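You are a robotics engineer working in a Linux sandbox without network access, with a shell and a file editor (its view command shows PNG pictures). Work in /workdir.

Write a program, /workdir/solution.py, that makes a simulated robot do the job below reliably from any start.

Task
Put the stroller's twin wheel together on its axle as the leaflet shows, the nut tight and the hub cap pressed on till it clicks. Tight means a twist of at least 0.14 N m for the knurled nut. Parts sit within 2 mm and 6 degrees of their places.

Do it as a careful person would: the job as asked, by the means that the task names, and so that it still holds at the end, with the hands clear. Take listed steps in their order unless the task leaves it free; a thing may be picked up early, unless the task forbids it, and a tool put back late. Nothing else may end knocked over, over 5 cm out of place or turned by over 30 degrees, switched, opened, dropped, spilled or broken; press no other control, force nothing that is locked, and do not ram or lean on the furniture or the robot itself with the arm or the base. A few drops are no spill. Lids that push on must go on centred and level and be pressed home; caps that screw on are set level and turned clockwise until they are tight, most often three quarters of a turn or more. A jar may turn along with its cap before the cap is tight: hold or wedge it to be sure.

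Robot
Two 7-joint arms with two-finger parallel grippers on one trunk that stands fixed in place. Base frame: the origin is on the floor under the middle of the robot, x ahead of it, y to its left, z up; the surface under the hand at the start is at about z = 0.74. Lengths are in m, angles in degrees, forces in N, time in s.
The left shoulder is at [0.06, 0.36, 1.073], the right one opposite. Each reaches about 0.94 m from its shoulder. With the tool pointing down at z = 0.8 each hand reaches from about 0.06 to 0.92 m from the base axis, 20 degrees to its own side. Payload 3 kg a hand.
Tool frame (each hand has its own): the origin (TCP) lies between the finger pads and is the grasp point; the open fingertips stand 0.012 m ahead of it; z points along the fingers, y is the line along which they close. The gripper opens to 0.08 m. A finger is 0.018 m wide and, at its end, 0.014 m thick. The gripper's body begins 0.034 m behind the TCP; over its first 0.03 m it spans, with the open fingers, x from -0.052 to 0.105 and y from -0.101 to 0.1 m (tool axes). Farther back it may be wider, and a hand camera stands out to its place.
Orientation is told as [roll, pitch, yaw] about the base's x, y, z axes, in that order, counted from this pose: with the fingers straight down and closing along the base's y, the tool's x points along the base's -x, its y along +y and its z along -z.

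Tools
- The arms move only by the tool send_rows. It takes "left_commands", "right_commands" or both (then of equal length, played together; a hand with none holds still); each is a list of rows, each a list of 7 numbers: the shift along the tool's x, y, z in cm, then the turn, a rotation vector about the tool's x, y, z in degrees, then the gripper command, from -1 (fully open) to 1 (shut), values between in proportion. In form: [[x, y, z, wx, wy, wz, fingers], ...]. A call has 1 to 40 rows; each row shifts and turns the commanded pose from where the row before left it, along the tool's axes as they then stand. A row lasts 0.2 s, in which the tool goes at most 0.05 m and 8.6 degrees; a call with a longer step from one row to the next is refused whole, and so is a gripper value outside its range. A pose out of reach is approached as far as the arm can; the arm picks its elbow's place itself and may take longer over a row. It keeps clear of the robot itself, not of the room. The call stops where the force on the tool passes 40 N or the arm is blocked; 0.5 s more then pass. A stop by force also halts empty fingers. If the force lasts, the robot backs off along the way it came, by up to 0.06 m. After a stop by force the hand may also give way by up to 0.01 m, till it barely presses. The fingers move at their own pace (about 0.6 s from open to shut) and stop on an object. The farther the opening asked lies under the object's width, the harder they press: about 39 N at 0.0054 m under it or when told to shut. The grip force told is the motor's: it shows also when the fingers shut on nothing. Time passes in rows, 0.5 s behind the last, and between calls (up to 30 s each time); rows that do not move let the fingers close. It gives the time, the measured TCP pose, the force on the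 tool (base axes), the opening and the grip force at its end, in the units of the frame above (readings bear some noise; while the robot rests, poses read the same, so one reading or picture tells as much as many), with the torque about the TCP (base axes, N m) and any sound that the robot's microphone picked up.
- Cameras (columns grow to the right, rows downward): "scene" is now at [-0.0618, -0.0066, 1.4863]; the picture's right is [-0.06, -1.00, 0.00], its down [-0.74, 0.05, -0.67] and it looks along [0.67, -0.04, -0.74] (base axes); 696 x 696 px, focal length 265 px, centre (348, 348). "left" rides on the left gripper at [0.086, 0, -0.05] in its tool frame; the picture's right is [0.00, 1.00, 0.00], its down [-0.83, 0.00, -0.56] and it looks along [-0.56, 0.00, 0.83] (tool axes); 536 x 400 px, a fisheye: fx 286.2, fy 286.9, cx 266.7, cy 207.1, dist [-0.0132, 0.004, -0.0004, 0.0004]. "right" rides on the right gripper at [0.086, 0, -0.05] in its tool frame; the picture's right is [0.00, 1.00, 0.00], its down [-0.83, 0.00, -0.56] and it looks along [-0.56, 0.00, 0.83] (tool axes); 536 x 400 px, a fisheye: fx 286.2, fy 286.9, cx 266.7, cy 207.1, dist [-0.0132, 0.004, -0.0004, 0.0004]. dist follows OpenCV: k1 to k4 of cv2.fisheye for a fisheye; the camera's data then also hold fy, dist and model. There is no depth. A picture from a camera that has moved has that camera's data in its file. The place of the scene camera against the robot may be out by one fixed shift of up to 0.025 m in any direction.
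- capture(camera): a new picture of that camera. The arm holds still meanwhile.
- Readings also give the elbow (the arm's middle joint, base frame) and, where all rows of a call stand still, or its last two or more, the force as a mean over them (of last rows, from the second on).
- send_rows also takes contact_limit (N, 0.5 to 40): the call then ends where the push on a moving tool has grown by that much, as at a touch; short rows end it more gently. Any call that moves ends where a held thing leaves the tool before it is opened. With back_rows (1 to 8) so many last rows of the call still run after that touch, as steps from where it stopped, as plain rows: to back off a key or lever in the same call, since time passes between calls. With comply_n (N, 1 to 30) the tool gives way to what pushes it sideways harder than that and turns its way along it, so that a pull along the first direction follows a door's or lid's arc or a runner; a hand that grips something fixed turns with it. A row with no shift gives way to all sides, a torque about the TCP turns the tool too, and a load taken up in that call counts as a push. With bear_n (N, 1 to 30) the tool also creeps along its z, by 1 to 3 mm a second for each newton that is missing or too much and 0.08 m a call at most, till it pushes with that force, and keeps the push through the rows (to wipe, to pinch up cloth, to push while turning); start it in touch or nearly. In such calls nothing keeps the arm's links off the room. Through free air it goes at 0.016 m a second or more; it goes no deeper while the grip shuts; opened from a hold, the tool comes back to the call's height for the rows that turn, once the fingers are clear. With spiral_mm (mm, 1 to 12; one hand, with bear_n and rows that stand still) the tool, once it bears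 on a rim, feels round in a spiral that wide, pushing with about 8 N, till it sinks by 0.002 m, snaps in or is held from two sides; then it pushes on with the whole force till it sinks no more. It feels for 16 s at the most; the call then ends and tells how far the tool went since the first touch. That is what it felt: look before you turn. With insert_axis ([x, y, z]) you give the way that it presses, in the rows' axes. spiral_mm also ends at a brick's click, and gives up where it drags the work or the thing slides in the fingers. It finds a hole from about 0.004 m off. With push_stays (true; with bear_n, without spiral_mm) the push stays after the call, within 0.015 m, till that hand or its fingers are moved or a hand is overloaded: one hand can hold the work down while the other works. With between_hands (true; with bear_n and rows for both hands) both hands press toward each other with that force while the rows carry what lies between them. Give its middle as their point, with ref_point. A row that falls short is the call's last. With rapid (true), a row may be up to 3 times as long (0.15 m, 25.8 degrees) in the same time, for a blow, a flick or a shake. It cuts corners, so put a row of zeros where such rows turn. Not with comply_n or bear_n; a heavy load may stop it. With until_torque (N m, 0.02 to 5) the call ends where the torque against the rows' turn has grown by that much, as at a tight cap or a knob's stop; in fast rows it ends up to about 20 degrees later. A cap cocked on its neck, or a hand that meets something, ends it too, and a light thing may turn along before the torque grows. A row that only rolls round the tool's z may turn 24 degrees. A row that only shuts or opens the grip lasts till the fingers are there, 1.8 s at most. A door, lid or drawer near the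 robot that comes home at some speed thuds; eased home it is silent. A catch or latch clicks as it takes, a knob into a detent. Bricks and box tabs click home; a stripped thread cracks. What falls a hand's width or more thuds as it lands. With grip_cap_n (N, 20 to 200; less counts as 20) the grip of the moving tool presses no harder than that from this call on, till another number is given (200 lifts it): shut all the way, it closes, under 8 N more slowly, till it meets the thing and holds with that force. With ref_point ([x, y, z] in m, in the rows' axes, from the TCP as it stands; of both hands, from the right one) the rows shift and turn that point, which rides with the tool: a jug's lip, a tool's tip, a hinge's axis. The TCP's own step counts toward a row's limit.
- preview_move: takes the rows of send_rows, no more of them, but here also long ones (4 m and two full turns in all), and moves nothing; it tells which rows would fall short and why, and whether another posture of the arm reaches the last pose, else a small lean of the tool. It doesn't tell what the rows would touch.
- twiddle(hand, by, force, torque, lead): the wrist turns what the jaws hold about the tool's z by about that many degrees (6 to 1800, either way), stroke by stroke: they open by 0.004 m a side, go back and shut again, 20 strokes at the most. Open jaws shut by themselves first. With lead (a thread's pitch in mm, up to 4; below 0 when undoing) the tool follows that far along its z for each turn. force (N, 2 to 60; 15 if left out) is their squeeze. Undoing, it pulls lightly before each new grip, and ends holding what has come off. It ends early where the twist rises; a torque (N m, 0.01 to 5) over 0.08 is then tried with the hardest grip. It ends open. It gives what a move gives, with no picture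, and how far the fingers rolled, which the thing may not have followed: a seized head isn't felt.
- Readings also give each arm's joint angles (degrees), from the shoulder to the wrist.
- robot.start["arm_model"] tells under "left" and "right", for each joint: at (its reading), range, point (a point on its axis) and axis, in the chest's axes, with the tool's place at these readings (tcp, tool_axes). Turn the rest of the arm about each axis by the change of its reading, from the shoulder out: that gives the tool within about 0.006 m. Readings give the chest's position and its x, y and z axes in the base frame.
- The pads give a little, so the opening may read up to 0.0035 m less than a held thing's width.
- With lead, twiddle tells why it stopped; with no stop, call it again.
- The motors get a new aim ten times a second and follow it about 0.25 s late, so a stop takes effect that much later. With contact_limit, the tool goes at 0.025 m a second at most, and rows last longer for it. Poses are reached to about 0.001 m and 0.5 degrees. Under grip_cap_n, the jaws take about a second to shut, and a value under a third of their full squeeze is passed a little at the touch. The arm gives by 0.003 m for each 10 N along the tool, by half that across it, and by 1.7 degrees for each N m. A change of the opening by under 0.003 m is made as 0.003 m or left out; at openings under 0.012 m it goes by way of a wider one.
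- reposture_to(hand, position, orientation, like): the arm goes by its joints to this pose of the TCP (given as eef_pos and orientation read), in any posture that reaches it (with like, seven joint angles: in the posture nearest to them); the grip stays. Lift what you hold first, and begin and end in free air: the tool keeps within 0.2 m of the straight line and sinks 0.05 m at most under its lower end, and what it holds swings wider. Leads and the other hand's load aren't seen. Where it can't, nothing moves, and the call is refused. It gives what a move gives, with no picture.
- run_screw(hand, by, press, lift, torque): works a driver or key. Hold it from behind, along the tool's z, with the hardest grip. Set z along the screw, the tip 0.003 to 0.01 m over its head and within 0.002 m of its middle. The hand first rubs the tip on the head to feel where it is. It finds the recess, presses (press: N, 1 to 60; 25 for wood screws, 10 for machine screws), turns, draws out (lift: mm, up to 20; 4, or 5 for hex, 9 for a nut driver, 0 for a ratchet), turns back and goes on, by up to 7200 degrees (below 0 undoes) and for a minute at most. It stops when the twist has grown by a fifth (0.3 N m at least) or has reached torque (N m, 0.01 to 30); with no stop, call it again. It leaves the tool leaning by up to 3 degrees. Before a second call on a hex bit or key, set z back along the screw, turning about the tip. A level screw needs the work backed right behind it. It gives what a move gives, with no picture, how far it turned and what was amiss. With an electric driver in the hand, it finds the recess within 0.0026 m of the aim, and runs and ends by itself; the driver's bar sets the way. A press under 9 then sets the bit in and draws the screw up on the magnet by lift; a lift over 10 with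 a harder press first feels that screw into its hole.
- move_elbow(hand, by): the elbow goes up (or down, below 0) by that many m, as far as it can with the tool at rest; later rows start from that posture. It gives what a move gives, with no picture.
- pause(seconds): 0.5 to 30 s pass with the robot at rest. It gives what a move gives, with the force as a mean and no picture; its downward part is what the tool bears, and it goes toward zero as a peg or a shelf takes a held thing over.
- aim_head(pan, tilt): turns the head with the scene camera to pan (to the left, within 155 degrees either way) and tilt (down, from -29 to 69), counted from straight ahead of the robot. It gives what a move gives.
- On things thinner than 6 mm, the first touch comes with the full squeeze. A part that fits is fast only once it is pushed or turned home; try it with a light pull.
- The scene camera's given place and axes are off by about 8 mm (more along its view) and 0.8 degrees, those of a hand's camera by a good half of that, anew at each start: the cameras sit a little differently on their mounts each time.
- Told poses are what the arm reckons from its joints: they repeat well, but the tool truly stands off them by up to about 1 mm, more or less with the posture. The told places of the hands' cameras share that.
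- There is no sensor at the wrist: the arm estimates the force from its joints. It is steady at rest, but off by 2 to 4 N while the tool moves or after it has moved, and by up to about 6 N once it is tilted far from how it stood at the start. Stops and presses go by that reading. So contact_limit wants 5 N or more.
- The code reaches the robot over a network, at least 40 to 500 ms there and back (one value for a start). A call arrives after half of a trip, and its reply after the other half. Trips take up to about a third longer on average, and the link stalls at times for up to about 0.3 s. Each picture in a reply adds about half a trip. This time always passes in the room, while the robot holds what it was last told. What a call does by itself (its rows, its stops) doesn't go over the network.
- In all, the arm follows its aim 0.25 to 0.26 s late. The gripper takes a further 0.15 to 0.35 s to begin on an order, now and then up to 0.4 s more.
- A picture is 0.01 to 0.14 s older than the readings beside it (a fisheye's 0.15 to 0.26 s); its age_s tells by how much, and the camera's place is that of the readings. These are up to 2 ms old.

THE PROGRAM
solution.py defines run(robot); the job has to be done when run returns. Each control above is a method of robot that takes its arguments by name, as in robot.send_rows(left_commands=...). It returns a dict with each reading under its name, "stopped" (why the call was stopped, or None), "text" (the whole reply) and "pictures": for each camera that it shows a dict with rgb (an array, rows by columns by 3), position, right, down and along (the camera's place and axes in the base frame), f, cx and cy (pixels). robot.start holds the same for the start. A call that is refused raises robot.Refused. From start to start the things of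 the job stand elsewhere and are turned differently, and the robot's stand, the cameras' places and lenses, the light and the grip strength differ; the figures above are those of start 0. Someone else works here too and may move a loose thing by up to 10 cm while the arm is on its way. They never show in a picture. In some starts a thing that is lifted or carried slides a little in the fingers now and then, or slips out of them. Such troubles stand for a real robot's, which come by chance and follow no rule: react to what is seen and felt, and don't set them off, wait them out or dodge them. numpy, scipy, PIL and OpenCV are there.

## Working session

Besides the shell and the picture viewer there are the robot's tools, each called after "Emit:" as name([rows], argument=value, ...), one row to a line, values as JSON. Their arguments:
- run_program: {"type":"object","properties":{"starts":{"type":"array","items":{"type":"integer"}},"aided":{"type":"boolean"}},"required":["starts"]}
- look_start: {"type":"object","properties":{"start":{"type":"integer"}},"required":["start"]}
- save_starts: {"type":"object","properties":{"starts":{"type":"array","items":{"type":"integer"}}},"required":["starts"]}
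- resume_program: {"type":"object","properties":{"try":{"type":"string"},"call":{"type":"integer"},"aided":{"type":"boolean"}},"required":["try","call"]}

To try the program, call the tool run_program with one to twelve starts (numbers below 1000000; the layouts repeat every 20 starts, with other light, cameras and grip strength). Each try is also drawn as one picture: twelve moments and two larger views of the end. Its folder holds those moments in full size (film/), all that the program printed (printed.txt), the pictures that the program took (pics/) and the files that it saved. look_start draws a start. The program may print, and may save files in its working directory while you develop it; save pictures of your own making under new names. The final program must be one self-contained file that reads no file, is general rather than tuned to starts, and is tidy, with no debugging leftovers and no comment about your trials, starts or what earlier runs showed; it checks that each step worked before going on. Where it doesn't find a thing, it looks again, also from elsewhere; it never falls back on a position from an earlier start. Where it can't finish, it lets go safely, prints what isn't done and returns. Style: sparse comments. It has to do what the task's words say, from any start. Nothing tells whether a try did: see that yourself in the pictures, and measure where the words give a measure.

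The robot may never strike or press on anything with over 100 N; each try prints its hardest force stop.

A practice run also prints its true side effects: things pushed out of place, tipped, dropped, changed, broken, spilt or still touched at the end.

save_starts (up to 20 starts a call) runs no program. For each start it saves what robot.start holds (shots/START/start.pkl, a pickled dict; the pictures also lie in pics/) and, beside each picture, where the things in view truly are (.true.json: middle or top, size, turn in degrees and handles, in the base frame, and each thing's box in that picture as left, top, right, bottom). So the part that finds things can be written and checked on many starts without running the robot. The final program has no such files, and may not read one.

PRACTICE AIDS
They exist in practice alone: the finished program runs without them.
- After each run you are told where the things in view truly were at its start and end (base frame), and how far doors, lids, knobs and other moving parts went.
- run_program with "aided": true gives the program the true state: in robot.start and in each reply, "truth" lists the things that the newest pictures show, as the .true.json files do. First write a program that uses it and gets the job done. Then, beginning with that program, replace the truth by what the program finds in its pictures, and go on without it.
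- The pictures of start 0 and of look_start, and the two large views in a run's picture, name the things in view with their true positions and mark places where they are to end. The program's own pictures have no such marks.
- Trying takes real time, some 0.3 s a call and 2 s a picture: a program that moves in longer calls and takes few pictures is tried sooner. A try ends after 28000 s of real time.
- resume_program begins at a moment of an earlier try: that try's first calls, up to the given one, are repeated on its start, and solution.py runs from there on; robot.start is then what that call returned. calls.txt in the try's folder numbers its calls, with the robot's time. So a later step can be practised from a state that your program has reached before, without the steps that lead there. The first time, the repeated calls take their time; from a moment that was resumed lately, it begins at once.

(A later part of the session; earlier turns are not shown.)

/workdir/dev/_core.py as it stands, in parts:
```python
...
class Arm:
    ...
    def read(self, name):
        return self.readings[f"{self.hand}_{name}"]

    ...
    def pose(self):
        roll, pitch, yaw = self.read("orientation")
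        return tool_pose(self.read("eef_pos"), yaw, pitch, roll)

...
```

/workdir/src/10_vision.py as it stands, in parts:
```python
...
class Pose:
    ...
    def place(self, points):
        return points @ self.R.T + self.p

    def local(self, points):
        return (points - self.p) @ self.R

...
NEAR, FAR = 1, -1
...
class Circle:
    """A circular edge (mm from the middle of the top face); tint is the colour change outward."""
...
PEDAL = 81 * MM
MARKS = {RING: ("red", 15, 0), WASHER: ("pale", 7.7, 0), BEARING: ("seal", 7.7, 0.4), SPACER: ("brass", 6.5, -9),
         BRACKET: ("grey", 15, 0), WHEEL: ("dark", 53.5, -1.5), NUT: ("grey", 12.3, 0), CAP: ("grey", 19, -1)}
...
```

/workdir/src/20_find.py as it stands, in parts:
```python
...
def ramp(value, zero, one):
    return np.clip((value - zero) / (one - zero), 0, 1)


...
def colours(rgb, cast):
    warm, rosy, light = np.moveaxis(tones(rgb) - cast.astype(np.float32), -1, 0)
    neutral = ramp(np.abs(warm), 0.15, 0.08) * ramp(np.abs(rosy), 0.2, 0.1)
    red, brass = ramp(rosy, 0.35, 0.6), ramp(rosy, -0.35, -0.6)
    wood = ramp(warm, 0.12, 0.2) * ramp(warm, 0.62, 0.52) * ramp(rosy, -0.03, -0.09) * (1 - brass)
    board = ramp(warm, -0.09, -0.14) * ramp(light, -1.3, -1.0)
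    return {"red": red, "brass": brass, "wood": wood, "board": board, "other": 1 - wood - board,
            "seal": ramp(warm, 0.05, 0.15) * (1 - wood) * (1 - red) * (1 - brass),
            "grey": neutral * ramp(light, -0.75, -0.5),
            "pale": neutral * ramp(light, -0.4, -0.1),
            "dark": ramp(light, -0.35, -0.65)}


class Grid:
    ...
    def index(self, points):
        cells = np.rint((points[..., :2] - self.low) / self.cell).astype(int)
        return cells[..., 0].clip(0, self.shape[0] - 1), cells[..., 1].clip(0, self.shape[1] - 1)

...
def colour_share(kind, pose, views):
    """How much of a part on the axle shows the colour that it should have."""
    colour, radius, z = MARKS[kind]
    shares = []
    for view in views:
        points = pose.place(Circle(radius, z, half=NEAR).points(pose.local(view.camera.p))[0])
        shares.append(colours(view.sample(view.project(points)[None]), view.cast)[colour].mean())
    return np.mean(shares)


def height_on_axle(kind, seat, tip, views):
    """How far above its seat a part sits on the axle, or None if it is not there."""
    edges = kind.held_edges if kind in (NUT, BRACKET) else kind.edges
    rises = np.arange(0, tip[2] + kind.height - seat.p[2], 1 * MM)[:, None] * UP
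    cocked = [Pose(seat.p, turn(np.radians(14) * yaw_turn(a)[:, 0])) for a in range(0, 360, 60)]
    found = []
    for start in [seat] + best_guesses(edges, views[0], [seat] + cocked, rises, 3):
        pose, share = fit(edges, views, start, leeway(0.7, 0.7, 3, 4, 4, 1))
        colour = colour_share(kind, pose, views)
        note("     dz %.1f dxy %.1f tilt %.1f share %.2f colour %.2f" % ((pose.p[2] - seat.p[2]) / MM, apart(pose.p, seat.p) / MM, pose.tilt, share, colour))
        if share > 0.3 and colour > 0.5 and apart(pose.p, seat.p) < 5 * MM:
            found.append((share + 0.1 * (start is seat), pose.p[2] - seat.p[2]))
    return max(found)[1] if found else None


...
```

View /tmp/a.png

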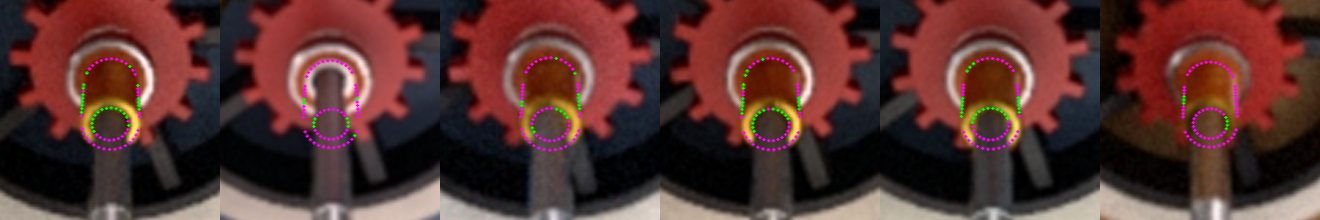

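```bash
cd /workdir; cat > dev/ed.py <<'E'
def sub(f,a,b):
    f='/workdir/'+f; s=open(f).read(); assert s.count(a)==1,(f,a,s.count(a)); open(f,'w').write(s.replace(a,b))
def span(f,a,b,new):
    f='/workdir/'+f; s=open(f).read(); assert s.count(a)==1,(f,a,s.count(a)); i=s.index(a); j=s.index(b,i+1) if b else len(s); open(f,'w').write(s[:i]+new+s[j:])
E
cd dev; python3 - <<'E'
from ed import *
sub('src/20_find.py','''"grey": neutral''','''"amber": ramp(warm, 0.4, 0.6) * (1 - red),
            "grey": neutral''')
sub('src/10_vision.py','SPACER: ("brass", 6.5, -9)','SPACER: ("amber", 6.5, -7)')
sub('src/20_find.py','''        points = pose.place(Circle(radius, z, half=NEAR).points(pose.local(view.camera.p))[0])
''','''        near = pose.local(view.camera.p) * [1, 1, 0]
        points = pose.place(Circle(radius, z, half=NEAR).points(10 * near)[0])
''')
sub('src/20_find.py','share > 0.3 and colour','share > 0.2 and colour')
E
OMP_NUM_THREADS=1 python3 t_seat.py | cut -c1-190
```

```text
014_start0 140 1 washer NEG there 69.5 | dz -3.4 dxy 0.9 tilt 1.4 share 0.17 colour 0.00 | dz 17.1 dxy 0.2 tilt 1.3 share 0.24 colour 0.00
014_start0 381 6 washer NEG there 28.8 | dz -3.3 dxy 0.6 tilt 3.2 share 0.71 colour 0.00 | dz -1.2 dxy 0.3 tilt 18.7 share 0.36 colour 0.37
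014_start0 525 9 knurled nut NEG there 1.0 | dz 1.0 dxy 0.7 tilt 7.2 share 0.25 colour 0.66 | dz 3.6 dxy 0.5 tilt 15.0 share 0.29 colour 0.59
014_start0 651 10 hub cap NEG there 7.8 | dz 0.9 dxy 0.6 tilt 1.2 share 0.36 colour 0.43 | dz 4.5 dxy 0.4 tilt 13.0 share 0.40 colour 0.50
014_start17 134 1 washer NEG there 68.0 | dz -3.3 dxy 0.5 tilt 0.5 share 0.16 colour 0.00 | dz 68.0 dxy 0.4 tilt 0.9 share 0.26 colour 0.71
014_start17 277 3 spacer sleeve pos unseen None | dz -1.3 dxy 0.4 tilt 8.8 share 0.24 colour 0.01 | dz 39.3 dxy 0.1 tilt 3.5 share 0.25 colour 0.00
014_start17 367 5 bearing pos there 5.7 | dz 5.7 dxy 0.4 tilt 4.3 share 0.66 colour 1.00 | dz 5.8 dxy 0.4 tilt 4.4 share 0.66 colour 1.00
014_start17 412 6 washer pos there 5.1 | dz 0.9 dxy 0.6 tilt 3.1 share 0.29 colour 1.00 | dz 5.1 dxy 0.4 tilt 7.1 share 0.58 colour 1.00
014_start17 520 9 knurled nut NEG there -1.4 | dz -1.4 dxy 0.4 tilt 3.4 share 0.24 colour 0.79 | dz 0.4 dxy 0.7 tilt 15.9 share 0.23 colour 0.68
015_start1 386 6 washer NEG there 35.7 | dz -3.7 dxy 0.4 tilt 2.8 share 0.68 colour 0.00 | dz 35.5 dxy 0.3 tilt 9.8 share 0.21 colour 0.87
015_start1 561 9 knurled nut NEG there -0.5 | dz -0.5 dxy 0.5 tilt 5.2 share 0.28 colour 0.75 | dz 2.3 dxy 0.5 tilt 18.5 share 0.37 colour 0.62
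015_start11 145 1 washer NEG there 68.7 | dz -3.4 dxy 0.5 tilt 0.0 share 0.15 colour 0.00 | dz 70.7 dxy 0.5 tilt 18.4 share 0.20 colour 0.91
015_start11 540 9 knurled nut NEG there 1.6 | dz -0.7 dxy 0.9 tilt 3.3 share 0.19 colour 0.77 | dz 2.0 dxy 0.5 tilt 18.5 share 0.29 colour 0.76
015_start14 273 3 spacer sleeve pos there -2.2 | dz -2.2 dxy 1.0 tilt 2.1 share 0.34 colour 0.79 | dz -2.2 dxy 1.0 tilt 2.1 share 0.34 colour 0.79
015_start14 393 6 washer NEG there 29.5 | dz -3.4 dxy 0.3 tilt 3.2 share 0.73 colour 0.00 | dz -3.3 dxy 0.3 tilt 5.9 share 0.72 colour 0.00
015_start14 539 9 knurled nut NEG there 0.2 | dz 0.2 dxy 1.3 tilt 13.4 share 0.30 colour 0.68 | dz 1.9 dxy 0.5 tilt 15.1 share 0.30 colour 0.64
015_start15 146 1 washer NEG there 74.5 | dz -4.3 dxy 0.5 tilt 0.3 share 0.16 colour 0.00 | dz 74.5 dxy 0.0 tilt 6.0 share 0.29 colour 0.87
015_start15 196 1 washer pos unseen 74.8 | dz -3.1 dxy 0.4 tilt 2.2 share 0.16 colour 0.00 | dz 74.8 dxy 0.6 tilt 14.6 share 0.27 colour 0.80
015_start15 335 3 spacer sleeve pos there -2.4 | dz -2.4 dxy 0.5 tilt 7.1 share 0.32 colour 0.80 | dz -2.3 dxy 0.4 tilt 10.7 share 0.35 colour 0.82
015_start15 448 6 washer NEG there 36.2 | dz -4.6 dxy 0.1 tilt 4.4 share 0.54 colour 0.00 | dz 36.3 dxy 0.5 tilt 2.4 share 0.21 colour 0.81
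015_start15 497 6 washer pos there 35.8 | dz -4.6 dxy 0.5 tilt 4.1 share 0.52 colour 0.00 | dz 35.9 dxy 0.6 tilt 6.7 share 0.26 colour 0.83
015_start15 554 7 loose wheel pos there -2.9 | dz -2.9 dxy 0.3 tilt 0.2 share 0.98 colour 0.69 | dz -2.9 dxy 0.3 tilt 0.2 share 0.98 colour 0.69
015_start2 116 1 washer NEG there 68.4 | dz -4.1 dxy 0.4 tilt 0.4 share 0.17 colour 0.00 | dz 68.4 dxy 0.2 tilt 11.0 share 0.28 colour 0.60
015_start2 400 4 leg bracket pos there 2.1 | dz 2.1 dxy 0.7 tilt 0.5 share 0.47 colour 1.00 | dz 2.2 dxy 0.7 tilt 0.4 share 0.47 colour 1.00
015_start2 604 9 knurled nut NEG there 0.4 | dz 0.4 dxy 1.3 tilt 2.7 share 0.22 colour 0.73 | dz 2.6 dxy 0.5 tilt 19.4 share 0.28 colour 0.58
015_start2 745 10 hub cap NEG there 9.3 | dz 0.5 dxy 0.8 tilt 1.4 share 0.22 colour 0.39 | dz 4.3 dxy 0.2 tilt 15.6 share 0.24 colour 0.28
015_start4 132 1 washer NEG there 70.1 | dz -3.0 dxy 0.6 tilt 0.7 share 0.16 colour 0.00 | dz 70.1 dxy 0.3 tilt 20.4 share 0.23 colour 0.68
015_start6 266 3 spacer sleeve pos there -3.0 | dz -3.0 dxy 0.2 tilt 2.7 share 0.38 colour 1.00 | dz 1.2 dxy 1.1 tilt 15.9 share 0.25 colour 0.93
015_start6 359 6 washer NEG there 15.6 | dz -4.6 dxy 0.3 tilt 1.4 share 0.73 colour 0.00 | dz 27.2 dxy 0.6 tilt 8.6 share 0.25 colour 0.78
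015_start6 514 9 knurled nut NEG there 1.1 | dz 1.1 dxy 0.7 tilt 1.6 share 0.37 colour 0.76 | dz 3.2 dxy 0.4 tilt 12.6 share 0.31 colour 0.68
015_start6 584 9 knurled nut pos unseen None | dz 0.4 dxy 0.1 tilt 0.4 share 0.01 colour 0.95 | dz 7.8 dxy 0.3 tilt 15.4 share 0.08 colour 0.98
015_start8 162 1 washer NEG there 75.8 | dz -3.7 dxy 0.5 tilt 0.6 share 0.16 colour 0.00 | dz 75.0 dxy 0.3 tilt 11.6 share 0.23 colour 0.78
015_start8 421 6 washer NEG there 26.5 | dz -4.1 dxy 0.1 tilt 4.4 share 0.56 colour 0.00 | dz 26.5 dxy 0.2 tilt 11.7 share 0.21 colour 0.83
015_start8 465 6 washer pos there -2.6 | dz -2.6 dxy 0.2 tilt 2.4 share 0.58 colour 1.00 | dz -2.7 dxy 0.1 tilt 2.0 share 0.54 colour 1.00
015_start8 561 9 knurled nut NEG there 0.8 | dz 0.8 dxy 0.8 tilt 6.0 share 0.30 colour 0.82 | dz 0.8 dxy 0.2 tilt 13.4 share 0.33 colour 0.82
0 brake ring pos med [-0.3   0.51  1.  ] min [-1.5   0.47  1.  ] neg max [0 0 0]
1 washer pos med [-0.1   0.78  1.  ] min [-3.1   0.16  0.  ] neg max [-3.    0.17  0.  ]
2 bearing pos med [-0.7   0.63  1.  ] min [-2.    0.5   0.81] neg max [5.2  0.07 0.26]
3 spacer sleeve pos med [-1.    0.33  0.76] min [-3.    0.24  0.01] neg max [2.1  0.3  0.23]
4 leg bracket pos med [1.3  0.46 1.  ] min [-0.2   0.41  1.  ] neg max [2.   0.28 0.09]
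5 bearing pos med [-0.55  0.66  1.  ] min [-1.5   0.56  0.91] neg max [0.   0.16 0.19]
6 washer pos med [-0.9  0.6  1. ] min [-4.6   0.29  0.  ] neg max [3.   0.73 0.  ]
7 loose wheel pos med [0.5  0.98 0.85] min [-2.9   0.9   0.66] neg max [1.4  0.1  0.43]
8 washer pos med [0.05 0.76 1.  ] min [-0.8  0.7  1. ] neg max [0.8  0.19 0.16]
9 knurled nut pos med [-0.25  0.74  1.  ] min [-0.8   0.01  0.9 ] neg max [1.1  0.37 0.82]
10 hub cap pos med [-0.5   0.85  1.  ] min [-0.8   0.79  1.  ] neg max [1.   0.46 0.92]
```

```bash
cd /workdir; wc -l src/*.py dev/*.py; cat src/10_vision.py
```

```text
   361 src/10_vision.py
   274 src/20_find.py
   144 src/30_bench.py
   146 src/40_arm.py
   103 src/50_plan.py
   512 src/60_job.py
  1552 dev/_core.py
    32 dev/base0.py
    54 dev/base1.py
    10 dev/build.py
    10 dev/call.py
    16 dev/crop.py
    46 dev/data.py
    53 dev/debug_tail.py
     4 dev/ed.py
    18 dev/elbow.py
    11 dev/lay.py
     9 dev/mont.py
    11 dev/mont2.py
    43 dev/replay.py
    17 dev/sheet.py
    36 dev/t_cal.py
    37 dev/t_col.py
    37 dev/t_find.py
    39 dev/t_geo.py
    21 dev/t_hand.py
    46 dev/t_hand2.py
    37 dev/t_hand3.py
    18 dev/t_hand4.py
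    28 dev/t_loc.py
    21 dev/t_seat.py
    11 dev/t_seat2.py
    26 dev/t_survey.py
    19 dev/vis0.py
  3802 total
"""Puts the stroller's twin wheel together on its axle, in the order of the leaflet."""
from copy import copy
from dataclasses import dataclass, field
from functools import cached_property

import cv2
import numpy as np
from scipy.spatial.transform import Rotation

MM = 0.001
TABLE = 0.74
BOARD = 0.75
STAND = 0.758
UP = np.array([0.0, 0.0, 1.0])
TOOL_DOWN = np.diag([-1.0, 1.0, -1.0])
FINGERTIP = 12 * MM
SIDE = {"left": 1, "right": -1}


def unit(v):
    return v / (np.linalg.norm(v, axis=-1, keepdims=True) + 1e-12)


def turn(rotvec):
    return Rotation.from_rotvec(rotvec).as_matrix()


def yaw_turn(degrees):
    return turn(np.radians(degrees) * UP)


def swing(a, b):
    """Rotation vector of the shortest turn from direction a to direction b."""
    normal = np.cross(a, b)
    return unit(normal) * np.arctan2(np.linalg.norm(normal), a @ b)


def angle(a, b):
    return np.degrees(np.linalg.norm(swing(a, b)))


def apart(a, b):
    return np.linalg.norm((np.asarray(a)[..., :2] - np.asarray(b)[..., :2]), axis=-1)


@dataclass
class Pose:
    p: np.ndarray
    R: np.ndarray = field(default_factory=lambda: np.eye(3))

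    def __matmul__(self, other):
        return Pose(self.place(other.p), self.R @ other.R)

    def inverse(self):
        return Pose(-self.p @ self.R, self.R.T)

    def place(self, points):
        return points @ self.R.T + self.p

    def local(self, points):
        return (points - self.p) @ self.R

    def moved(self, step):
        return Pose(self.p + step[:3], turn(step[3:]) @ self.R)

    def shifted(self, shift):
        return Pose(self.p + shift, self.R)

    def step_from(self, other):
        return np.r_[self.p - other.p, Rotation.from_matrix(self.R @ other.R.T).as_rotvec()]

    @property
    def axis(self):
        return self.R[:, 2]

    @property
    def tilt(self):
        return angle(self.axis, UP)


# ---------------------------------------------------------------- pictures

class View:
    """A fisheye picture of a hand camera, with the pose of the tool that took it."""

    def __init__(self, picture, tool, opening, mount_fix, cast=None):
        self.picture, self.tool, self.opening, self.cast = picture, tool, opening, cast
        self.rgb = np.asarray(picture["rgb"], np.float32)
        axes = np.array([picture["right"], picture["down"], picture["along"]]).T
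        self.told = Pose(np.array(picture["position"], float), Rotation.from_matrix(axes).as_matrix())
        self.remount(mount_fix)

    def remount(self, fix):
        self.camera = self.told @ Pose(fix[:3], turn(fix[3:]))

    def in_hand(self):
        """The same view with the tool's frame for its world."""
        view = copy(self)
        view.camera, view.tool = self.tool.inverse() @ self.camera, Pose(np.zeros(3))
        return view

    def project(self, points):
        pic = self.picture
        q = self.camera.local(points)
        r = np.hypot(q[..., 0], q[..., 1]) + 1e-12
        t = np.arctan2(r, q[..., 2])
        scale = t * np.polyval([*pic["dist"][::-1], 1.0], t * t) / r
        return np.stack([pic["f"] * scale * q[..., 0] + pic["cx"],
                         pic["fy"] * scale * q[..., 1] + pic["cy"]], -1)

    def sample(self, uv, image=None, method=cv2.INTER_CUBIC):
        uv = uv.astype(np.float32)
        return cv2.remap(self.rgb if image is None else image, uv[..., 0], uv[..., 1],
                         method, borderMode=cv2.BORDER_REPLICATE)

    @cached_property
    def slopes(self):
        """Colour gradients along columns and rows, as contrasts."""
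        smooth = cv2.GaussianBlur(self.rgb, (0, 0), 0.9)
        level = cv2.GaussianBlur(smooth.mean(-1), (0, 0), 2.5)[..., None] + 25
        return [cv2.Sobel(smooth, cv2.CV_32F, *d) / 4 / level for d in ((1, 0), (0, 1))]

    def along_sight(self, point, z):
        """The point at height z that looks the same as the given one."""
        ray = point - self.camera.p
        return self.camera.p + ray * (z - self.camera.p[2]) / ray[2]

    def sees(self, points, margin=1 * MM):
        """Which points lie in the picture and are not hidden by the gripper."""
        uv = self.project(points)
        rows, cols = self.rgb.shape[:2]
        seen = (np.abs(uv - [cols / 2, rows / 2]) < [cols / 2 - 3, rows / 2 - 3]).all(-1)
        seen &= np.hypot(uv[..., 0] - self.picture["cx"], uv[..., 1] - self.picture["cy"]) < 295
        eye = self.tool.local(self.camera.p)
        ray = self.tool.local(points) - eye
        seen &= ray[..., 2] > -0.40 * ray[..., 0]
        inward = 1 / np.where(np.abs(ray) < 1e-9, 1e-9, ray)
        half = self.opening / 2
        for side in (1, -1):
            for out0, out1, z0, z1 in ((0, 15, -10, 12), (9, 30, -34, -4)):
                low = np.array([-9 * MM - margin, side * (half + out0 * MM - margin), z0 * MM - margin])
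                high = np.array([9 * MM + margin, side * (half + out1 * MM + margin), z1 * MM + margin])
                a, b = (low - eye) * inward, (high - eye) * inward
                enter, leave = np.minimum(a, b).max(-1), np.maximum(a, b).min(-1)
                seen &= (enter > leave) | (enter > 1) | (leave < 0)
        return seen


# ---------------------------------------------------------------- part models

ANY = (0.0, 0.0, 0.0)
BRIGHTER = (0.58, 0.58, 0.58)
DARKER = (-0.58, -0.58, -0.58)
WARMER = (0.7, 0.0, -0.7)
COOLER = (-0.7, 0.0, 0.7)
BLUER = (-0.2, 0.0, 1.0)
LESS_RED = (-0.82, 0.41, 0.41)
NEAR, FAR = 1, -1


@dataclass
class Circle:
    """A circular edge (mm from the middle of the top face); tint is the colour change outward."""
    radius: float
    z: float = 0.0
    tint: tuple = ANY
    count: int = 48
    half: int = 0

    def points(self, eye):
        phi = (np.arange(self.count) + 0.5) * 2 * np.pi / self.count
        out = np.stack([np.cos(phi), np.sin(phi), 0 * phi], -1)
        at = (self.radius * out + self.z * UP) * MM
        sight = unit(eye - at)
        shown = self.half * (sight * out).sum(-1) > 0.1 if self.half else sight[:, 2] > 0.12
        return at[shown], np.cross(UP, out)[shown], out[shown]


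@dataclass
class Wall:
    """The two outlines of a cylinder between two heights."""
    radius: float
    top: float
    bottom: float
    tint: tuple = ANY
    count: int = 8

    def points(self, eye):
        radius, away = self.radius * MM, np.hypot(eye[0], eye[1])
        if away < 1.2 * radius or away < 0.25 * np.linalg.norm(eye):
            return (np.zeros((0, 3)),) * 3
        phi = np.arctan2(eye[1], eye[0]) + np.repeat([1, -1], self.count) * np.arccos(radius / away)
        out = np.stack([np.cos(phi), np.sin(phi), 0 * phi], -1)
        z = np.tile(np.linspace(self.top, self.bottom, self.count), 2)
        return radius * out + z[:, None] * MM * UP, np.tile(UP, (len(z), 1)), out


@dataclass(eq=False)
class Kind:
    """A kind of part. Its frame lies in the middle of its top face; bands are its colours by radius."""
    name: str
    count: int
    radius: float
    height: float
    width: float
    depth: float
    bands: list
    edges: list
    held_edges: list = None
    rests_on: float = BOARD

    @property
    def sweep(self):
        return PEDAL + 14 * MM if self is BRACKET else self.radius


RIM = Circle(56, -1.5, BRIGHTER, count=96)
ROD = Wall(4, 85, 20, count=16)
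ROD_LENGTH = 88 * MM
WHEEL_BANDS = [("dark", 51.5, 55, 0.5), ("pale", 58, 66, 0.5), ("pale", 30, 54, -0.5)]

AXLE = Kind("axle wheel", 1, 70 * MM, 26 * MM, 8 * MM, 22 * MM, WHEEL_BANDS, [RIM])
WHEEL = Kind("loose wheel", 1, 70 * MM, 26 * MM, 34.5 * MM, 5.5 * MM, WHEEL_BANDS, [RIM])
RING = Kind("brake ring", 1, 26 * MM, 8 * MM, 51 * MM, 6.5 * MM,
            [("red", 6, 22, 1), ("red", 31, 36, -1)],
            [Circle(21.1, 0, LESS_RED, count=60), Circle(4.3, -0.2, BRIGHTER, count=24)])
WASHER = Kind("washer", 3, 10.5 * MM, 3 * MM, 20 * MM, 6 * MM,
              [("pale", 5.5, 9, 1), ("pale", 12, 15, -1), ("pale", 0, 2.5, -0.5), ("dark", 0, 2.5, -0.3)],
              [Circle(10.5, 0.2, DARKER), Circle(4.5, 0.2, BRIGHTER, count=24)],
              [Circle(10.2, 0.3, half=FAR), Circle(10.3, -2.7, half=NEAR),
               Circle(4.5, 0, half=NEAR, count=24), Circle(4.5, -2.4, half=FAR, count=24)], STAND)
BEARING = Kind("bearing", 2, 11 * MM, 7 * MM, 21 * MM, 8 * MM,
               [("seal", 6.5, 9, 1.3), ("seal", 12, 16, -1), ("seal", 0, 4, -0.5)],
               [Circle(9.3, 0.5, COOLER), Circle(6, 0.5, WARMER, count=32)],
               [Circle(10.3, 0.1, half=FAR), Circle(10.65, -6.4, half=NEAR),
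                Circle(9.2, 0.35, COOLER), Circle(6.1, 0.3, WARMER, count=32)], STAND)
SPACER = Kind("spacer sleeve", 1, 7 * MM, 22 * MM, 13 * MM, 12 * MM,
              [("brass", 0, 6.5, 1), ("brass", 18, 24, -1), ("other", 18, 24, -0.4)],
              [Circle(6.4, 0, BLUER, half=FAR, count=32), Circle(6.4, -21.5, BLUER, half=NEAR, count=32),
               Wall(6.6, -3, -19, BLUER, count=10), Circle(4.1, -0.2, BRIGHTER, count=24)])
BRACKET = Kind("leg bracket", 1, 19 * MM, 32 * MM, 37.5 * MM, 9 * MM,
               [("red", 0, 9, 1), ("red", 22, 28, -1)],
               [Circle(18.9, 0.4), Circle(11.15, 0, BRIGHTER), Circle(8, -5.5, count=24)],
               [Circle(18.2, 0.7, half=FAR), Circle(18.8, -0.15, half=NEAR), Circle(11, -0.35, BRIGHTER),
                Circle(7.1, -5.5, half=FAR, count=24), Wall(18.8, -14, -28)])
NUT = Kind("knurled nut", 1, 14 * MM, 12 * MM, 27 * MM, 9 * MM,
           [("grey", 6.5, 11.5, 0.7), ("dark", 0, 2.5, 0.2), ("grey", 19, 23, -0.5), ("other", 21, 27, -0.5)],
           [Circle(13.55, 0), Circle(4.4, -0.3, BRIGHTER, count=24)],
           [Circle(13.45, 0.3, half=FAR), Circle(13.75, -11.1, half=NEAR), Circle(4.05, -0.5, BRIGHTER, count=24)])
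CAP = Kind("hub cap", 1, 22 * MM, 29 * MM, 43 * MM, 14 * MM,
           [("grey", 0, 18, 1), ("other", 35, 42, -1.2), ("dark", 0, 18, -2)],
           [Circle(21.4, -1.6, half=FAR), Circle(22.2, -29, half=NEAR), Wall(22.1, -5, -26, count=10)])
PEDAL = 81 * MM
MARKS = {RING: ("red", 15, 0), WASHER: ("pale", 7.7, 0), BEARING: ("seal", 7.7, 0.4), SPACER: ("amber", 6.5, -7),
         BRACKET: ("grey", 15, 0), WHEEL: ("dark", 53.5, -1.5), NUT: ("grey", 12.3, 0), CAP: ("grey", 19, -1)}


# ---------------------------------------------------------------- fitting models to edges

class Trace:
    """The edges of a model that a view should show, and where it shows them."""

    def __init__(self, edges, pose, view):
        eye = pose.local(view.camera.p)
        parts = [e.points(eye) for e in edges]
        at, along, out = (np.concatenate([p[i] for p in parts]) for i in range(3))
        edge = np.concatenate([np.full(len(p[0]), i) for i, p in enumerate(parts)])
        seen = view.sees(pose.place(at))
        self.view, self.at, self.edge = view, at[seen], edge[seen]
        self.tint = np.array([e.tint for e in edges])[self.edge]
        self.uv, ahead, outside = (view.project(pose.place(self.at + 1e-4 * d))
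                                   for d in (0, along[seen], out[seen]))
        normal = unit(ahead - self.uv)[:, ::-1] * [1, -1]
        self.normal = normal * np.where((normal * (outside - self.uv)).sum(-1) < 0, -1, 1)[:, None]

    def strength(self, change):
        tint = self.tint[:, None, :]
        return np.where(tint.any(-1), (change * tint).sum(-1), np.linalg.norm(change, axis=-1))

    def sweep(self, pose, shifts):
        """How well the picture's gradients suit the model at each shift from the pose."""
        if len(self.at) < 12:
            return np.zeros(len(shifts))
        uv = self.view.project(pose.place(self.at)[:, None] + shifts)
        gx, gy = (self.view.sample(uv, g, cv2.INTER_LINEAR) for g in self.view.slopes)
        nx, ny = self.normal.T[:, :, None, None].astype(np.float32)
        excess = self.strength(gx * nx + gy * ny) - np.linalg.norm(gx * ny - gy * nx, axis=-1)
        return np.sqrt((excess / 0.4).clip(0, 1)).sum(0) / max(len(self.at), 40)

    def measure(self, reach):
        """Finds the edge along each normal; found holds the weights of the points."""
        self.target, self.found = self.uv, np.zeros(len(self.uv))
        if not len(self.uv):
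            return self
        steps = np.arange(-np.ceil(reach) - 1.5, np.ceil(reach) + 1.6, 0.5)
        line = self.uv[:, None] + steps[:, None] * self.normal[:, None]
        across = self.normal[:, None, ::-1] * [1, -1]
        colour = sum(self.view.sample(line + k * across) for k in (-1, 0, 1)) / 3
        size = self.strength(colour[:, 4:] - colour[:, :-4])
        contrast = size / (colour.mean((1, 2))[:, None] + 25)
        steps = steps[3:-3]
        before, here, after = size[:, :-2], size[:, 1:-1], size[:, 2:]
        merit = np.sqrt(contrast[:, 1:-1].clip(0, 1.5)) * np.exp(-0.5 * (steps / reach) ** 2)
        merit *= (here >= before) & (here > after)
        pick = np.arange(len(merit)), merit.argmax(1)
        shift = 0.25 * (before[pick] - after[pick]) / np.minimum(before[pick] - 2 * here[pick] + after[pick], -1e-6)
        self.target = self.uv + (steps[pick[1]] + shift.clip(-0.3, 0.3))[:, None] * self.normal
        self.found = (merit[pick] > 0) * ((contrast[:, 1:-1][pick] - 0.05) / 0.15).clip(0, 1)
        return self

    def misses(self, pose):
        return ((self.view.project(pose.place(self.at)) - self.target) * self.normal).sum(-1)

    def weights(self, pose, limit):
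        return self.found * (1 - (self.misses(pose) / limit) ** 2).clip(0) ** 2


def gauss_newton(residuals, x, steps=1):
    for _ in range(steps):
        r = residuals(x)
        jacobian = np.stack([(residuals(x + d) - r) / 1e-6 for d in 1e-6 * np.eye(len(x))], -1)
        x = x - np.linalg.lstsq(jacobian, r, rcond=None)[0]
    return x


def leeway(x, y, z, roll, pitch, yaw):
    """Spread of a pose, from mm and degrees."""
    return np.r_[np.array([x, y, z]) * MM, np.radians([roll, pitch, yaw])]


def fit(edges, views, pose, spread, expected=None, reaches=(3, 2, 1.5, 1.2)):
    """Draws a pose onto the edges in the views. Returns it and the share of edges found."""
    expected = expected or pose
    for reach in reaches:
        traces = [Trace(edges, pose, v).measure(reach) for v in views]
        for limit in (2.0 * reach, 1.0 * reach):
            roots = [np.sqrt(t.weights(pose, limit)) for t in traces]

            def residuals(step):
                tried = pose.moved(step)
                return np.concatenate([w * t.misses(tried) for w, t in zip(roots, traces)]
                                      + [tried.step_from(expected) / spread])

            pose = pose.moved(gauss_newton(residuals, np.zeros(6)))
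    agree = np.concatenate([t.weights(pose, 1.5) for t in traces])
    return pose, agree.sum() / max(len(agree), 24)


def lattice(spans, step):
    """Shifts on a regular grid, given in mm."""
    axes = [np.arange(-(s // step), s // step + 1) * step * MM for s in spans]
    return np.stack(np.meshgrid(*axes), -1).reshape(-1, 3)


def best_guesses(edges, view, guesses, shifts, keep):
    """Slides each guess to where it suits the view best, and keeps the best of them."""
    ranked = []
    for guess in guesses:
        scores = Trace(edges, guess, view).sweep(guess, shifts)
        ranked.append((scores.max(), guess.shifted(shifts[scores.argmax()])))
    return [pose for _, pose in sorted(ranked, key=lambda r: -r[0])[:keep]]
```

```bash
cd /workdir; cat src/20_find.py
```

```text
# ---------------------------------------------------------------- finding things by colour

def ramp(value, zero, one):
    return np.clip((value - zero) / (one - zero), 0, 1)


def tones(rgb):
    """Warmth, rosiness and lightness of colours."""
    r, g, b = np.moveaxis(np.log(rgb.clip(0) + 8), -1, 0)
    return np.stack([(r - b) / 2, r + b - 2 * g, (r + g + b) / 3], -1)


def colour_cast(views):
    """A camera's tones of a neutral grey, taken from the blue board."""
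    seen = np.concatenate([tones(v.rgb[:280:4, ::4]).reshape(-1, 3) for v in views])
    blue = seen[(seen[:, 0] < -0.07) & (seen[:, 2] > 4.0)]
    return np.median(blue, 0) + [0.20, 0.01, 0] if len(blue) > 200 else np.array([0.02, 0.02, 4.65])


def colours(rgb, cast):
    warm, rosy, light = np.moveaxis(tones(rgb) - cast.astype(np.float32), -1, 0)
    neutral = ramp(np.abs(warm), 0.15, 0.08) * ramp(np.abs(rosy), 0.2, 0.1)
    red, brass = ramp(rosy, 0.35, 0.6), ramp(rosy, -0.35, -0.6)
    wood = ramp(warm, 0.12, 0.2) * ramp(warm, 0.62, 0.52) * ramp(rosy, -0.03, -0.09) * (1 - brass)
    board = ramp(warm, -0.09, -0.14) * ramp(light, -1.3, -1.0)
    return {"red": red, "brass": brass, "wood": wood, "board": board, "other": 1 - wood - board,
            "seal": ramp(warm, 0.05, 0.15) * (1 - wood) * (1 - red) * (1 - brass),
            "amber": ramp(warm, 0.4, 0.6) * (1 - red),
            "grey": neutral * ramp(light, -0.75, -0.5),
            "pale": neutral * ramp(light, -0.4, -0.1),
            "dark": ramp(light, -0.35, -0.65)}


class Grid:
    """A raster over the table: rows run along x and columns along y."""

    def __init__(self, low, high, cell):
        self.low, self.cell = np.array(low, float), cell
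        self.shape = tuple(((np.array(high) - self.low) / cell).astype(int) + 1)

    def points(self, z):
        xy = np.moveaxis(np.indices(self.shape), 0, -1) * self.cell + self.low
        return np.dstack([xy, np.full(self.shape, z)])

    def index(self, points):
        cells = np.rint((points[..., :2] - self.low) / self.cell).astype(int)
        return cells[..., 0].clip(0, self.shape[0] - 1), cells[..., 1].clip(0, self.shape[1] - 1)

    def top_view(self, view, z):
        """The colour classes as they would lie at height z, and where they are seen."""
        points = self.points(z)
        seen = view.sees(points[::3, ::3], margin=4 * MM).repeat(3, 0).repeat(3, 1)
        return colours(view.sample(view.project(points)), view.cast), seen[:self.shape[0], :self.shape[1]]

    def band(self, inner, outer):
        n = int(outer * MM / self.cell) + 1
        r = np.hypot(*np.mgrid[-n:n + 1, -n:n + 1]) * self.cell / MM
        soft = self.cell / MM / 2
        kernel = ramp(r, outer + soft, outer - soft) * (ramp(r, inner - soft, inner + soft) if inner else 1)
        return (kernel / kernel.sum()).astype(np.float32)


WORK_LOW, WORK_HIGH = np.array([0.25, -0.62]), np.array([1.05, 0.62])


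@dataclass(eq=False)
class Thing:
    kind: Kind
    pose: Pose
    score: float = 0.0
    view: View = None

    @property
    def middle(self):
        return self.pose.place(-self.kind.height / 2 * UP)

    @property
    def foot(self):
        """The height of its lowest point."""
        slant = np.sin(np.radians(self.pose.tilt))
        if self.kind in (AXLE, WHEEL):
            return self.middle[2] - 57 * MM * slant - self.kind.height / 2
        return self.middle[2] - self.kind.radius * slant - self.kind.height / 2 * abs(self.pose.axis[2])

    def discs(self):
        """Upright cylinders that hold its shape, each as the middle of its top and a radius."""
        kind, pose = self.kind, self.pose
        top = 2 * self.middle[2] - self.foot
        slant = np.sin(np.radians(pose.tilt))
        shape = [(np.r_[self.middle[:2], top], np.hypot(kind.radius, kind.height / 2 * slant))]
        if kind is AXLE:
            shape += [(pose.place(z * ROD_LENGTH * UP), 5 * MM) for z in (0.4, 0.7, 1)]
        if kind is BRACKET:
            shape += [(pose.place(np.array([x, 0, -4]) * MM), 12 * MM) for x in range(-84, 76, 6)]
            shape += [(pose.place(np.array([PEDAL, 0, 0])), 19 * MM)]
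        return shape


def sightings(kind, view, around=None, span=0.14):
    """The places in a view whose colours suit a kind of part, the best first."""
    centre, span = (view.camera.p, 0.42) if around is None else (around, span + kind.radius)
    low, high = np.maximum(centre[:2] - span, WORK_LOW), np.minimum(centre[:2] + span, WORK_HIGH)
    grid = Grid(low, np.maximum(high, low + 0.05), 1.3 * MM if kind.radius < 15 * MM else 2 * MM)
    z = kind.rests_on + kind.height * (0.6 if kind in (SPACER, BRACKET, CAP) else 1)
    classes, seen = grid.top_view(view, z)
    seen = seen.astype(np.float32)
    score, cover = 0, 1
    for colour, inner, outer, weight in kind.bands:
        kernel = grid.band(inner, outer)
        shown = cv2.filter2D(seen, -1, kernel, borderType=cv2.BORDER_CONSTANT)
        amount = cv2.filter2D(classes[colour] * seen, -1, kernel, borderType=cv2.BORDER_CONSTANT)
        score, cover = score + weight * amount / np.maximum(shown, 0.3), np.minimum(cover, shown)
    score = cv2.GaussianBlur(score * ramp(cover, 0.45, 0.85), (0, 0), 1.0)
    size = 2 * int(max(kind.radius, 15 * MM) / grid.cell) + 1
    peaks = (score > 0.25) & (score >= cv2.dilate(score, np.ones((size, size), np.uint8)))
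    places = grid.points(z)
    found = [Thing(kind, Pose(places[i, j]), float(score[i, j]), view) for i, j in np.argwhere(peaks)]
    if kind is BRACKET:
        found = [bracket_from_pedal(t, grid, classes["pale"] * seen) for t in found]
    return sorted(found, key=lambda t: -t.score)


def bracket_from_pedal(pedal, grid, pale):
    """Follows the pale bar that leaves the red pedal. The bracket's x axis points at the pedal."""
    yaws = np.radians(np.arange(0, 360, 2))
    along = np.stack([np.cos(yaws), np.sin(yaws)], -1)[:, None, None]
    across = along[..., ::-1] * [-1, 1]
    lengths = np.r_[22:66:4, 98:160:4][:, None, None] * MM

    def amount(offsets):
        at = pedal.pose.p[:2] - lengths * along + np.array(offsets)[:, None] * MM * across
        return pale[grid.index(at)].mean((1, 2))

    bar = amount([-8, -4, 0, 4, 8]) - 0.6 * amount([-30, -24, 24, 30]) - 0.1 * amount([-16, 16])
    best = bar.argmax()
    R = turn(yaws[best] * UP)
    top = pedal.pose.p - PEDAL * R[:, 0]
    top[2] = BOARD + BRACKET.height
    return Thing(BRACKET, Pose(top, R), min(pedal.score + 0.3, 1.0) * bar[best], pedal.view)


# ---------------------------------------------------------------- measuring a part's pose

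def resting(kind, axis, level, sighting):
    """The pose of a part with that axis which rests at that level, where it was sighted."""
    thing = Thing(kind, Pose(np.zeros(3), turn(swing(UP, axis)) @ sighting.pose.R))
    middle_z = level + thing.middle[2] - thing.foot
    shown = kind.height * (0 if kind in (SPACER, CAP) else 0.5) * axis
    if kind is BRACKET:
        return thing.pose.shifted(np.r_[sighting.pose.p[:2], middle_z] - thing.middle * UP)
    return thing.pose.shifted(sighting.view.along_sight(sighting.pose.p, middle_z + shown[2]) - shown - thing.middle)


def locate(sighting, views):
    """Fits a sighted part, which may lie level, lean on an edge or lie on its side."""
    kind, edges = sighting.kind, sighting.kind.edges
    levels = (TABLE, BOARD, STAND) if kind.rests_on == STAND else (TABLE, BOARD)
    compass = [yaw_turn(a)[:, 0] for a in range(0, 360, 15)]
    lean = np.arcsin(min(0.5, (BOARD - TABLE) / (1.33 * kind.radius)))
    guesses = [resting(kind, turn(k * lean * d) @ UP, TABLE, sighting) for k in (0.75, 1.3) for d in compass[::3]]
    if kind is SPACER:
        guesses = [resting(kind, d, z, sighting) for d in compass[:12] for z in levels]
    shifts = lattice((21, 21, 0) if kind is BRACKET else (12, 12, 0), 1.2)
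    reaches = (5, 3, 2, 1.5, 1.2)

    def settled(pose):
        thing = Thing(kind, pose, view=sighting.view)
        level = min(levels, key=lambda z: abs(z - thing.foot))
        axis = UP if pose.tilt < 45 else unit(pose.axis * [1, 1, 0])
        if angle(axis, pose.axis) < min(6.0, 0.45 * np.degrees(lean)) and abs(level - thing.foot) < 4.5 * MM:
            thing.pose = Pose(pose.p, turn(swing(pose.axis, axis)) @ pose.R)
            thing.pose = thing.pose.shifted((level - thing.foot) * UP)
            spread = leeway(5, 5, 0.01, 0.01, 0.01, 1) if axis is UP else leeway(5, 5, 0.3, 1, 1, 10)
            thing.pose, share = fit(edges, views, thing.pose, spread)
            thing.score = share + 0.04
        else:
            thing.pose, share = fit(edges, views, pose, leeway(5, 5, 5, 10, 10, 1), reaches=reaches[3:])
            thing.score = share - 0.1 * ramp(TABLE - thing.foot, 2 * MM, 6 * MM)
        return thing

    starts = best_guesses(edges, sighting.view, [resting(kind, UP, z, sighting) for z in levels], shifts, 3)
    starts += best_guesses(edges, sighting.view, guesses, shifts, 3)
    spread = leeway(5, 5, 3, 6, 6, 10 if kind is SPACER else 1)
    return max((settled(fit(edges, views, s, spread, reaches=reaches)[0]) for s in starts), key=lambda t: t.score)


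def colour_share(kind, pose, views):
    """How much of a part on the axle shows the colour that it should have."""
    colour, radius, z = MARKS[kind]
    shares = []
    for view in views:
        near = pose.local(view.camera.p) * [1, 1, 0]
        points = pose.place(Circle(radius, z, half=NEAR).points(10 * near)[0])
        shares.append(colours(view.sample(view.project(points)[None]), view.cast)[colour].mean())
    return np.mean(shares)


def height_on_axle(kind, seat, tip, views):
    """How far above its seat a part sits on the axle, or None if it is not there."""
    edges = kind.held_edges if kind in (NUT, BRACKET) else kind.edges
    rises = np.arange(0, tip[2] + kind.height - seat.p[2], 1 * MM)[:, None] * UP
    cocked = [Pose(seat.p, turn(np.radians(14) * yaw_turn(a)[:, 0])) for a in range(0, 360, 60)]
    found = []
    for start in [seat] + best_guesses(edges, views[0], [seat] + cocked, rises, 3):
        pose, share = fit(edges, views, start, leeway(0.7, 0.7, 3, 4, 4, 1))
        colour = colour_share(kind, pose, views)
        note("     dz %.1f dxy %.1f tilt %.1f share %.2f colour %.2f" % ((pose.p[2] - seat.p[2]) / MM, apart(pose.p, seat.p) / MM, pose.tilt, share, colour))
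        if share > 0.2 and colour > 0.5 and apart(pose.p, seat.p) < 5 * MM:
            found.append((share + 0.1 * (start is seat), pose.p[2] - seat.p[2]))
    return max(found)[1] if found else None


def pedal_turn(bracket, view):
    """The bracket's pose turned about its boss till its x axis points at the pedal."""
    turns = [bracket.R @ yaw_turn(a) for a in range(-24, 25)]
    patch = lattice((6, 12, 0), 3) + [PEDAL, 0, -3 * MM]
    points = np.array([patch @ R.T + bracket.p for R in turns])
    red = (colours(view.sample(view.project(points)), view.cast)["red"] * view.sees(points)).mean(1)
    best = np.flatnonzero(red >= 0.9 * red.max())
    return Pose(bracket.p, turns[best[len(best) // 2]]) if red.max() > 0.6 else bracket


def fit_in_hand(kind, hold, views):
    """Where a part lies between the jaws: it is centred there, but may have slid down or swung."""
    views, edges = [v.in_hand() for v in views], kind.held_edges or kind.edges
    pivot = hold.place(-min(kind.height, kind.depth) / 2 * UP)
    swung = [Pose(pivot + R @ (hold.p - pivot), R @ hold.R)
             for R in (turn([0, np.radians(a), 0]) for a in np.arange(-28, 29, 4))]
    shifts = lattice((1.2, 0, 7.2), 0.6)
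    best, share = fit(edges, views, hold, leeway(0.4, 0.4, 0.7, 0.7, 1.5, 0.7))
    merit = share + 0.05
    for start in best_guesses(edges, views[-1], swung, shifts, 5):
        expected = min(swung, key=lambda pose: angle(pose.axis, start.axis))
        pose, found = fit(edges, views, start, leeway(0.6, 0.4, 5, 0.7, 6, 0.7), expected)
        doubt = 0.003 * angle(pose.axis, hold.axis) + 8 * abs(pose.p[2] - hold.p[2])
        if found - doubt > merit:
            best, share, merit = pose, found, found - doubt
    return best, share


def rod_share(wheel, views):
    """How plainly an axle stands up from a wheel."""
    shares = []
    for view in views:
        pose, share = fit([RIM], [view], wheel.pose, leeway(9, 9, 9, 5, 5, 1), reaches=(14, 9, 5, 3, 2))
        if share > 0.5:
            pose, _ = fit([RIM, ROD], [view], pose, leeway(9, 9, 9, 5, 5, 1), reaches=(2, 1.5))
            shares += list(Trace([ROD], pose, view).measure(1.2).weights(pose, 1.5))
    return sum(shares) / max(len(shares), 16)


def calibrate(views, guess, fix, level):
    """Finds how a camera sits on its hand from views of one wheel. Returns the fix and the share of rim found."""
    def wheel(x):
        thing = Thing(AXLE, Pose(guess.p, turn(np.r_[x[9:], 0])))
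        return thing.pose.shifted(x[6:9] + (level - thing.foot) * UP)

    x = np.r_[fix, np.zeros(3), swing(UP, guess.axis)[:2]]
    spread = np.r_[leeway(8, 8, 10, 1, 1, 1), 0.05, 0.05, 1e-5, 0.2, 0.2]
    for reach in (18, 14, 10, 6, 4, 2, 1.5, 1.5):
        for view in views:
            view.remount(x[:6])
        traces = [Trace([RIM], wheel(x), v).measure(reach) for v in views]
        roots = [np.sqrt(t.weights(wheel(x), 1.5 * reach)) for t in traces]

        def residuals(y):
            for view in views:
                view.remount(y[:6])
            pose = wheel(y)
            return np.concatenate([w * t.misses(pose) for w, t in zip(roots, traces)] + [y / spread])

        x = gauss_newton(residuals, x, 2)
    residuals(x)
    return x[:6], wheel(x), np.concatenate([t.weights(wheel(x), 1.0) for t in traces]).mean()
```

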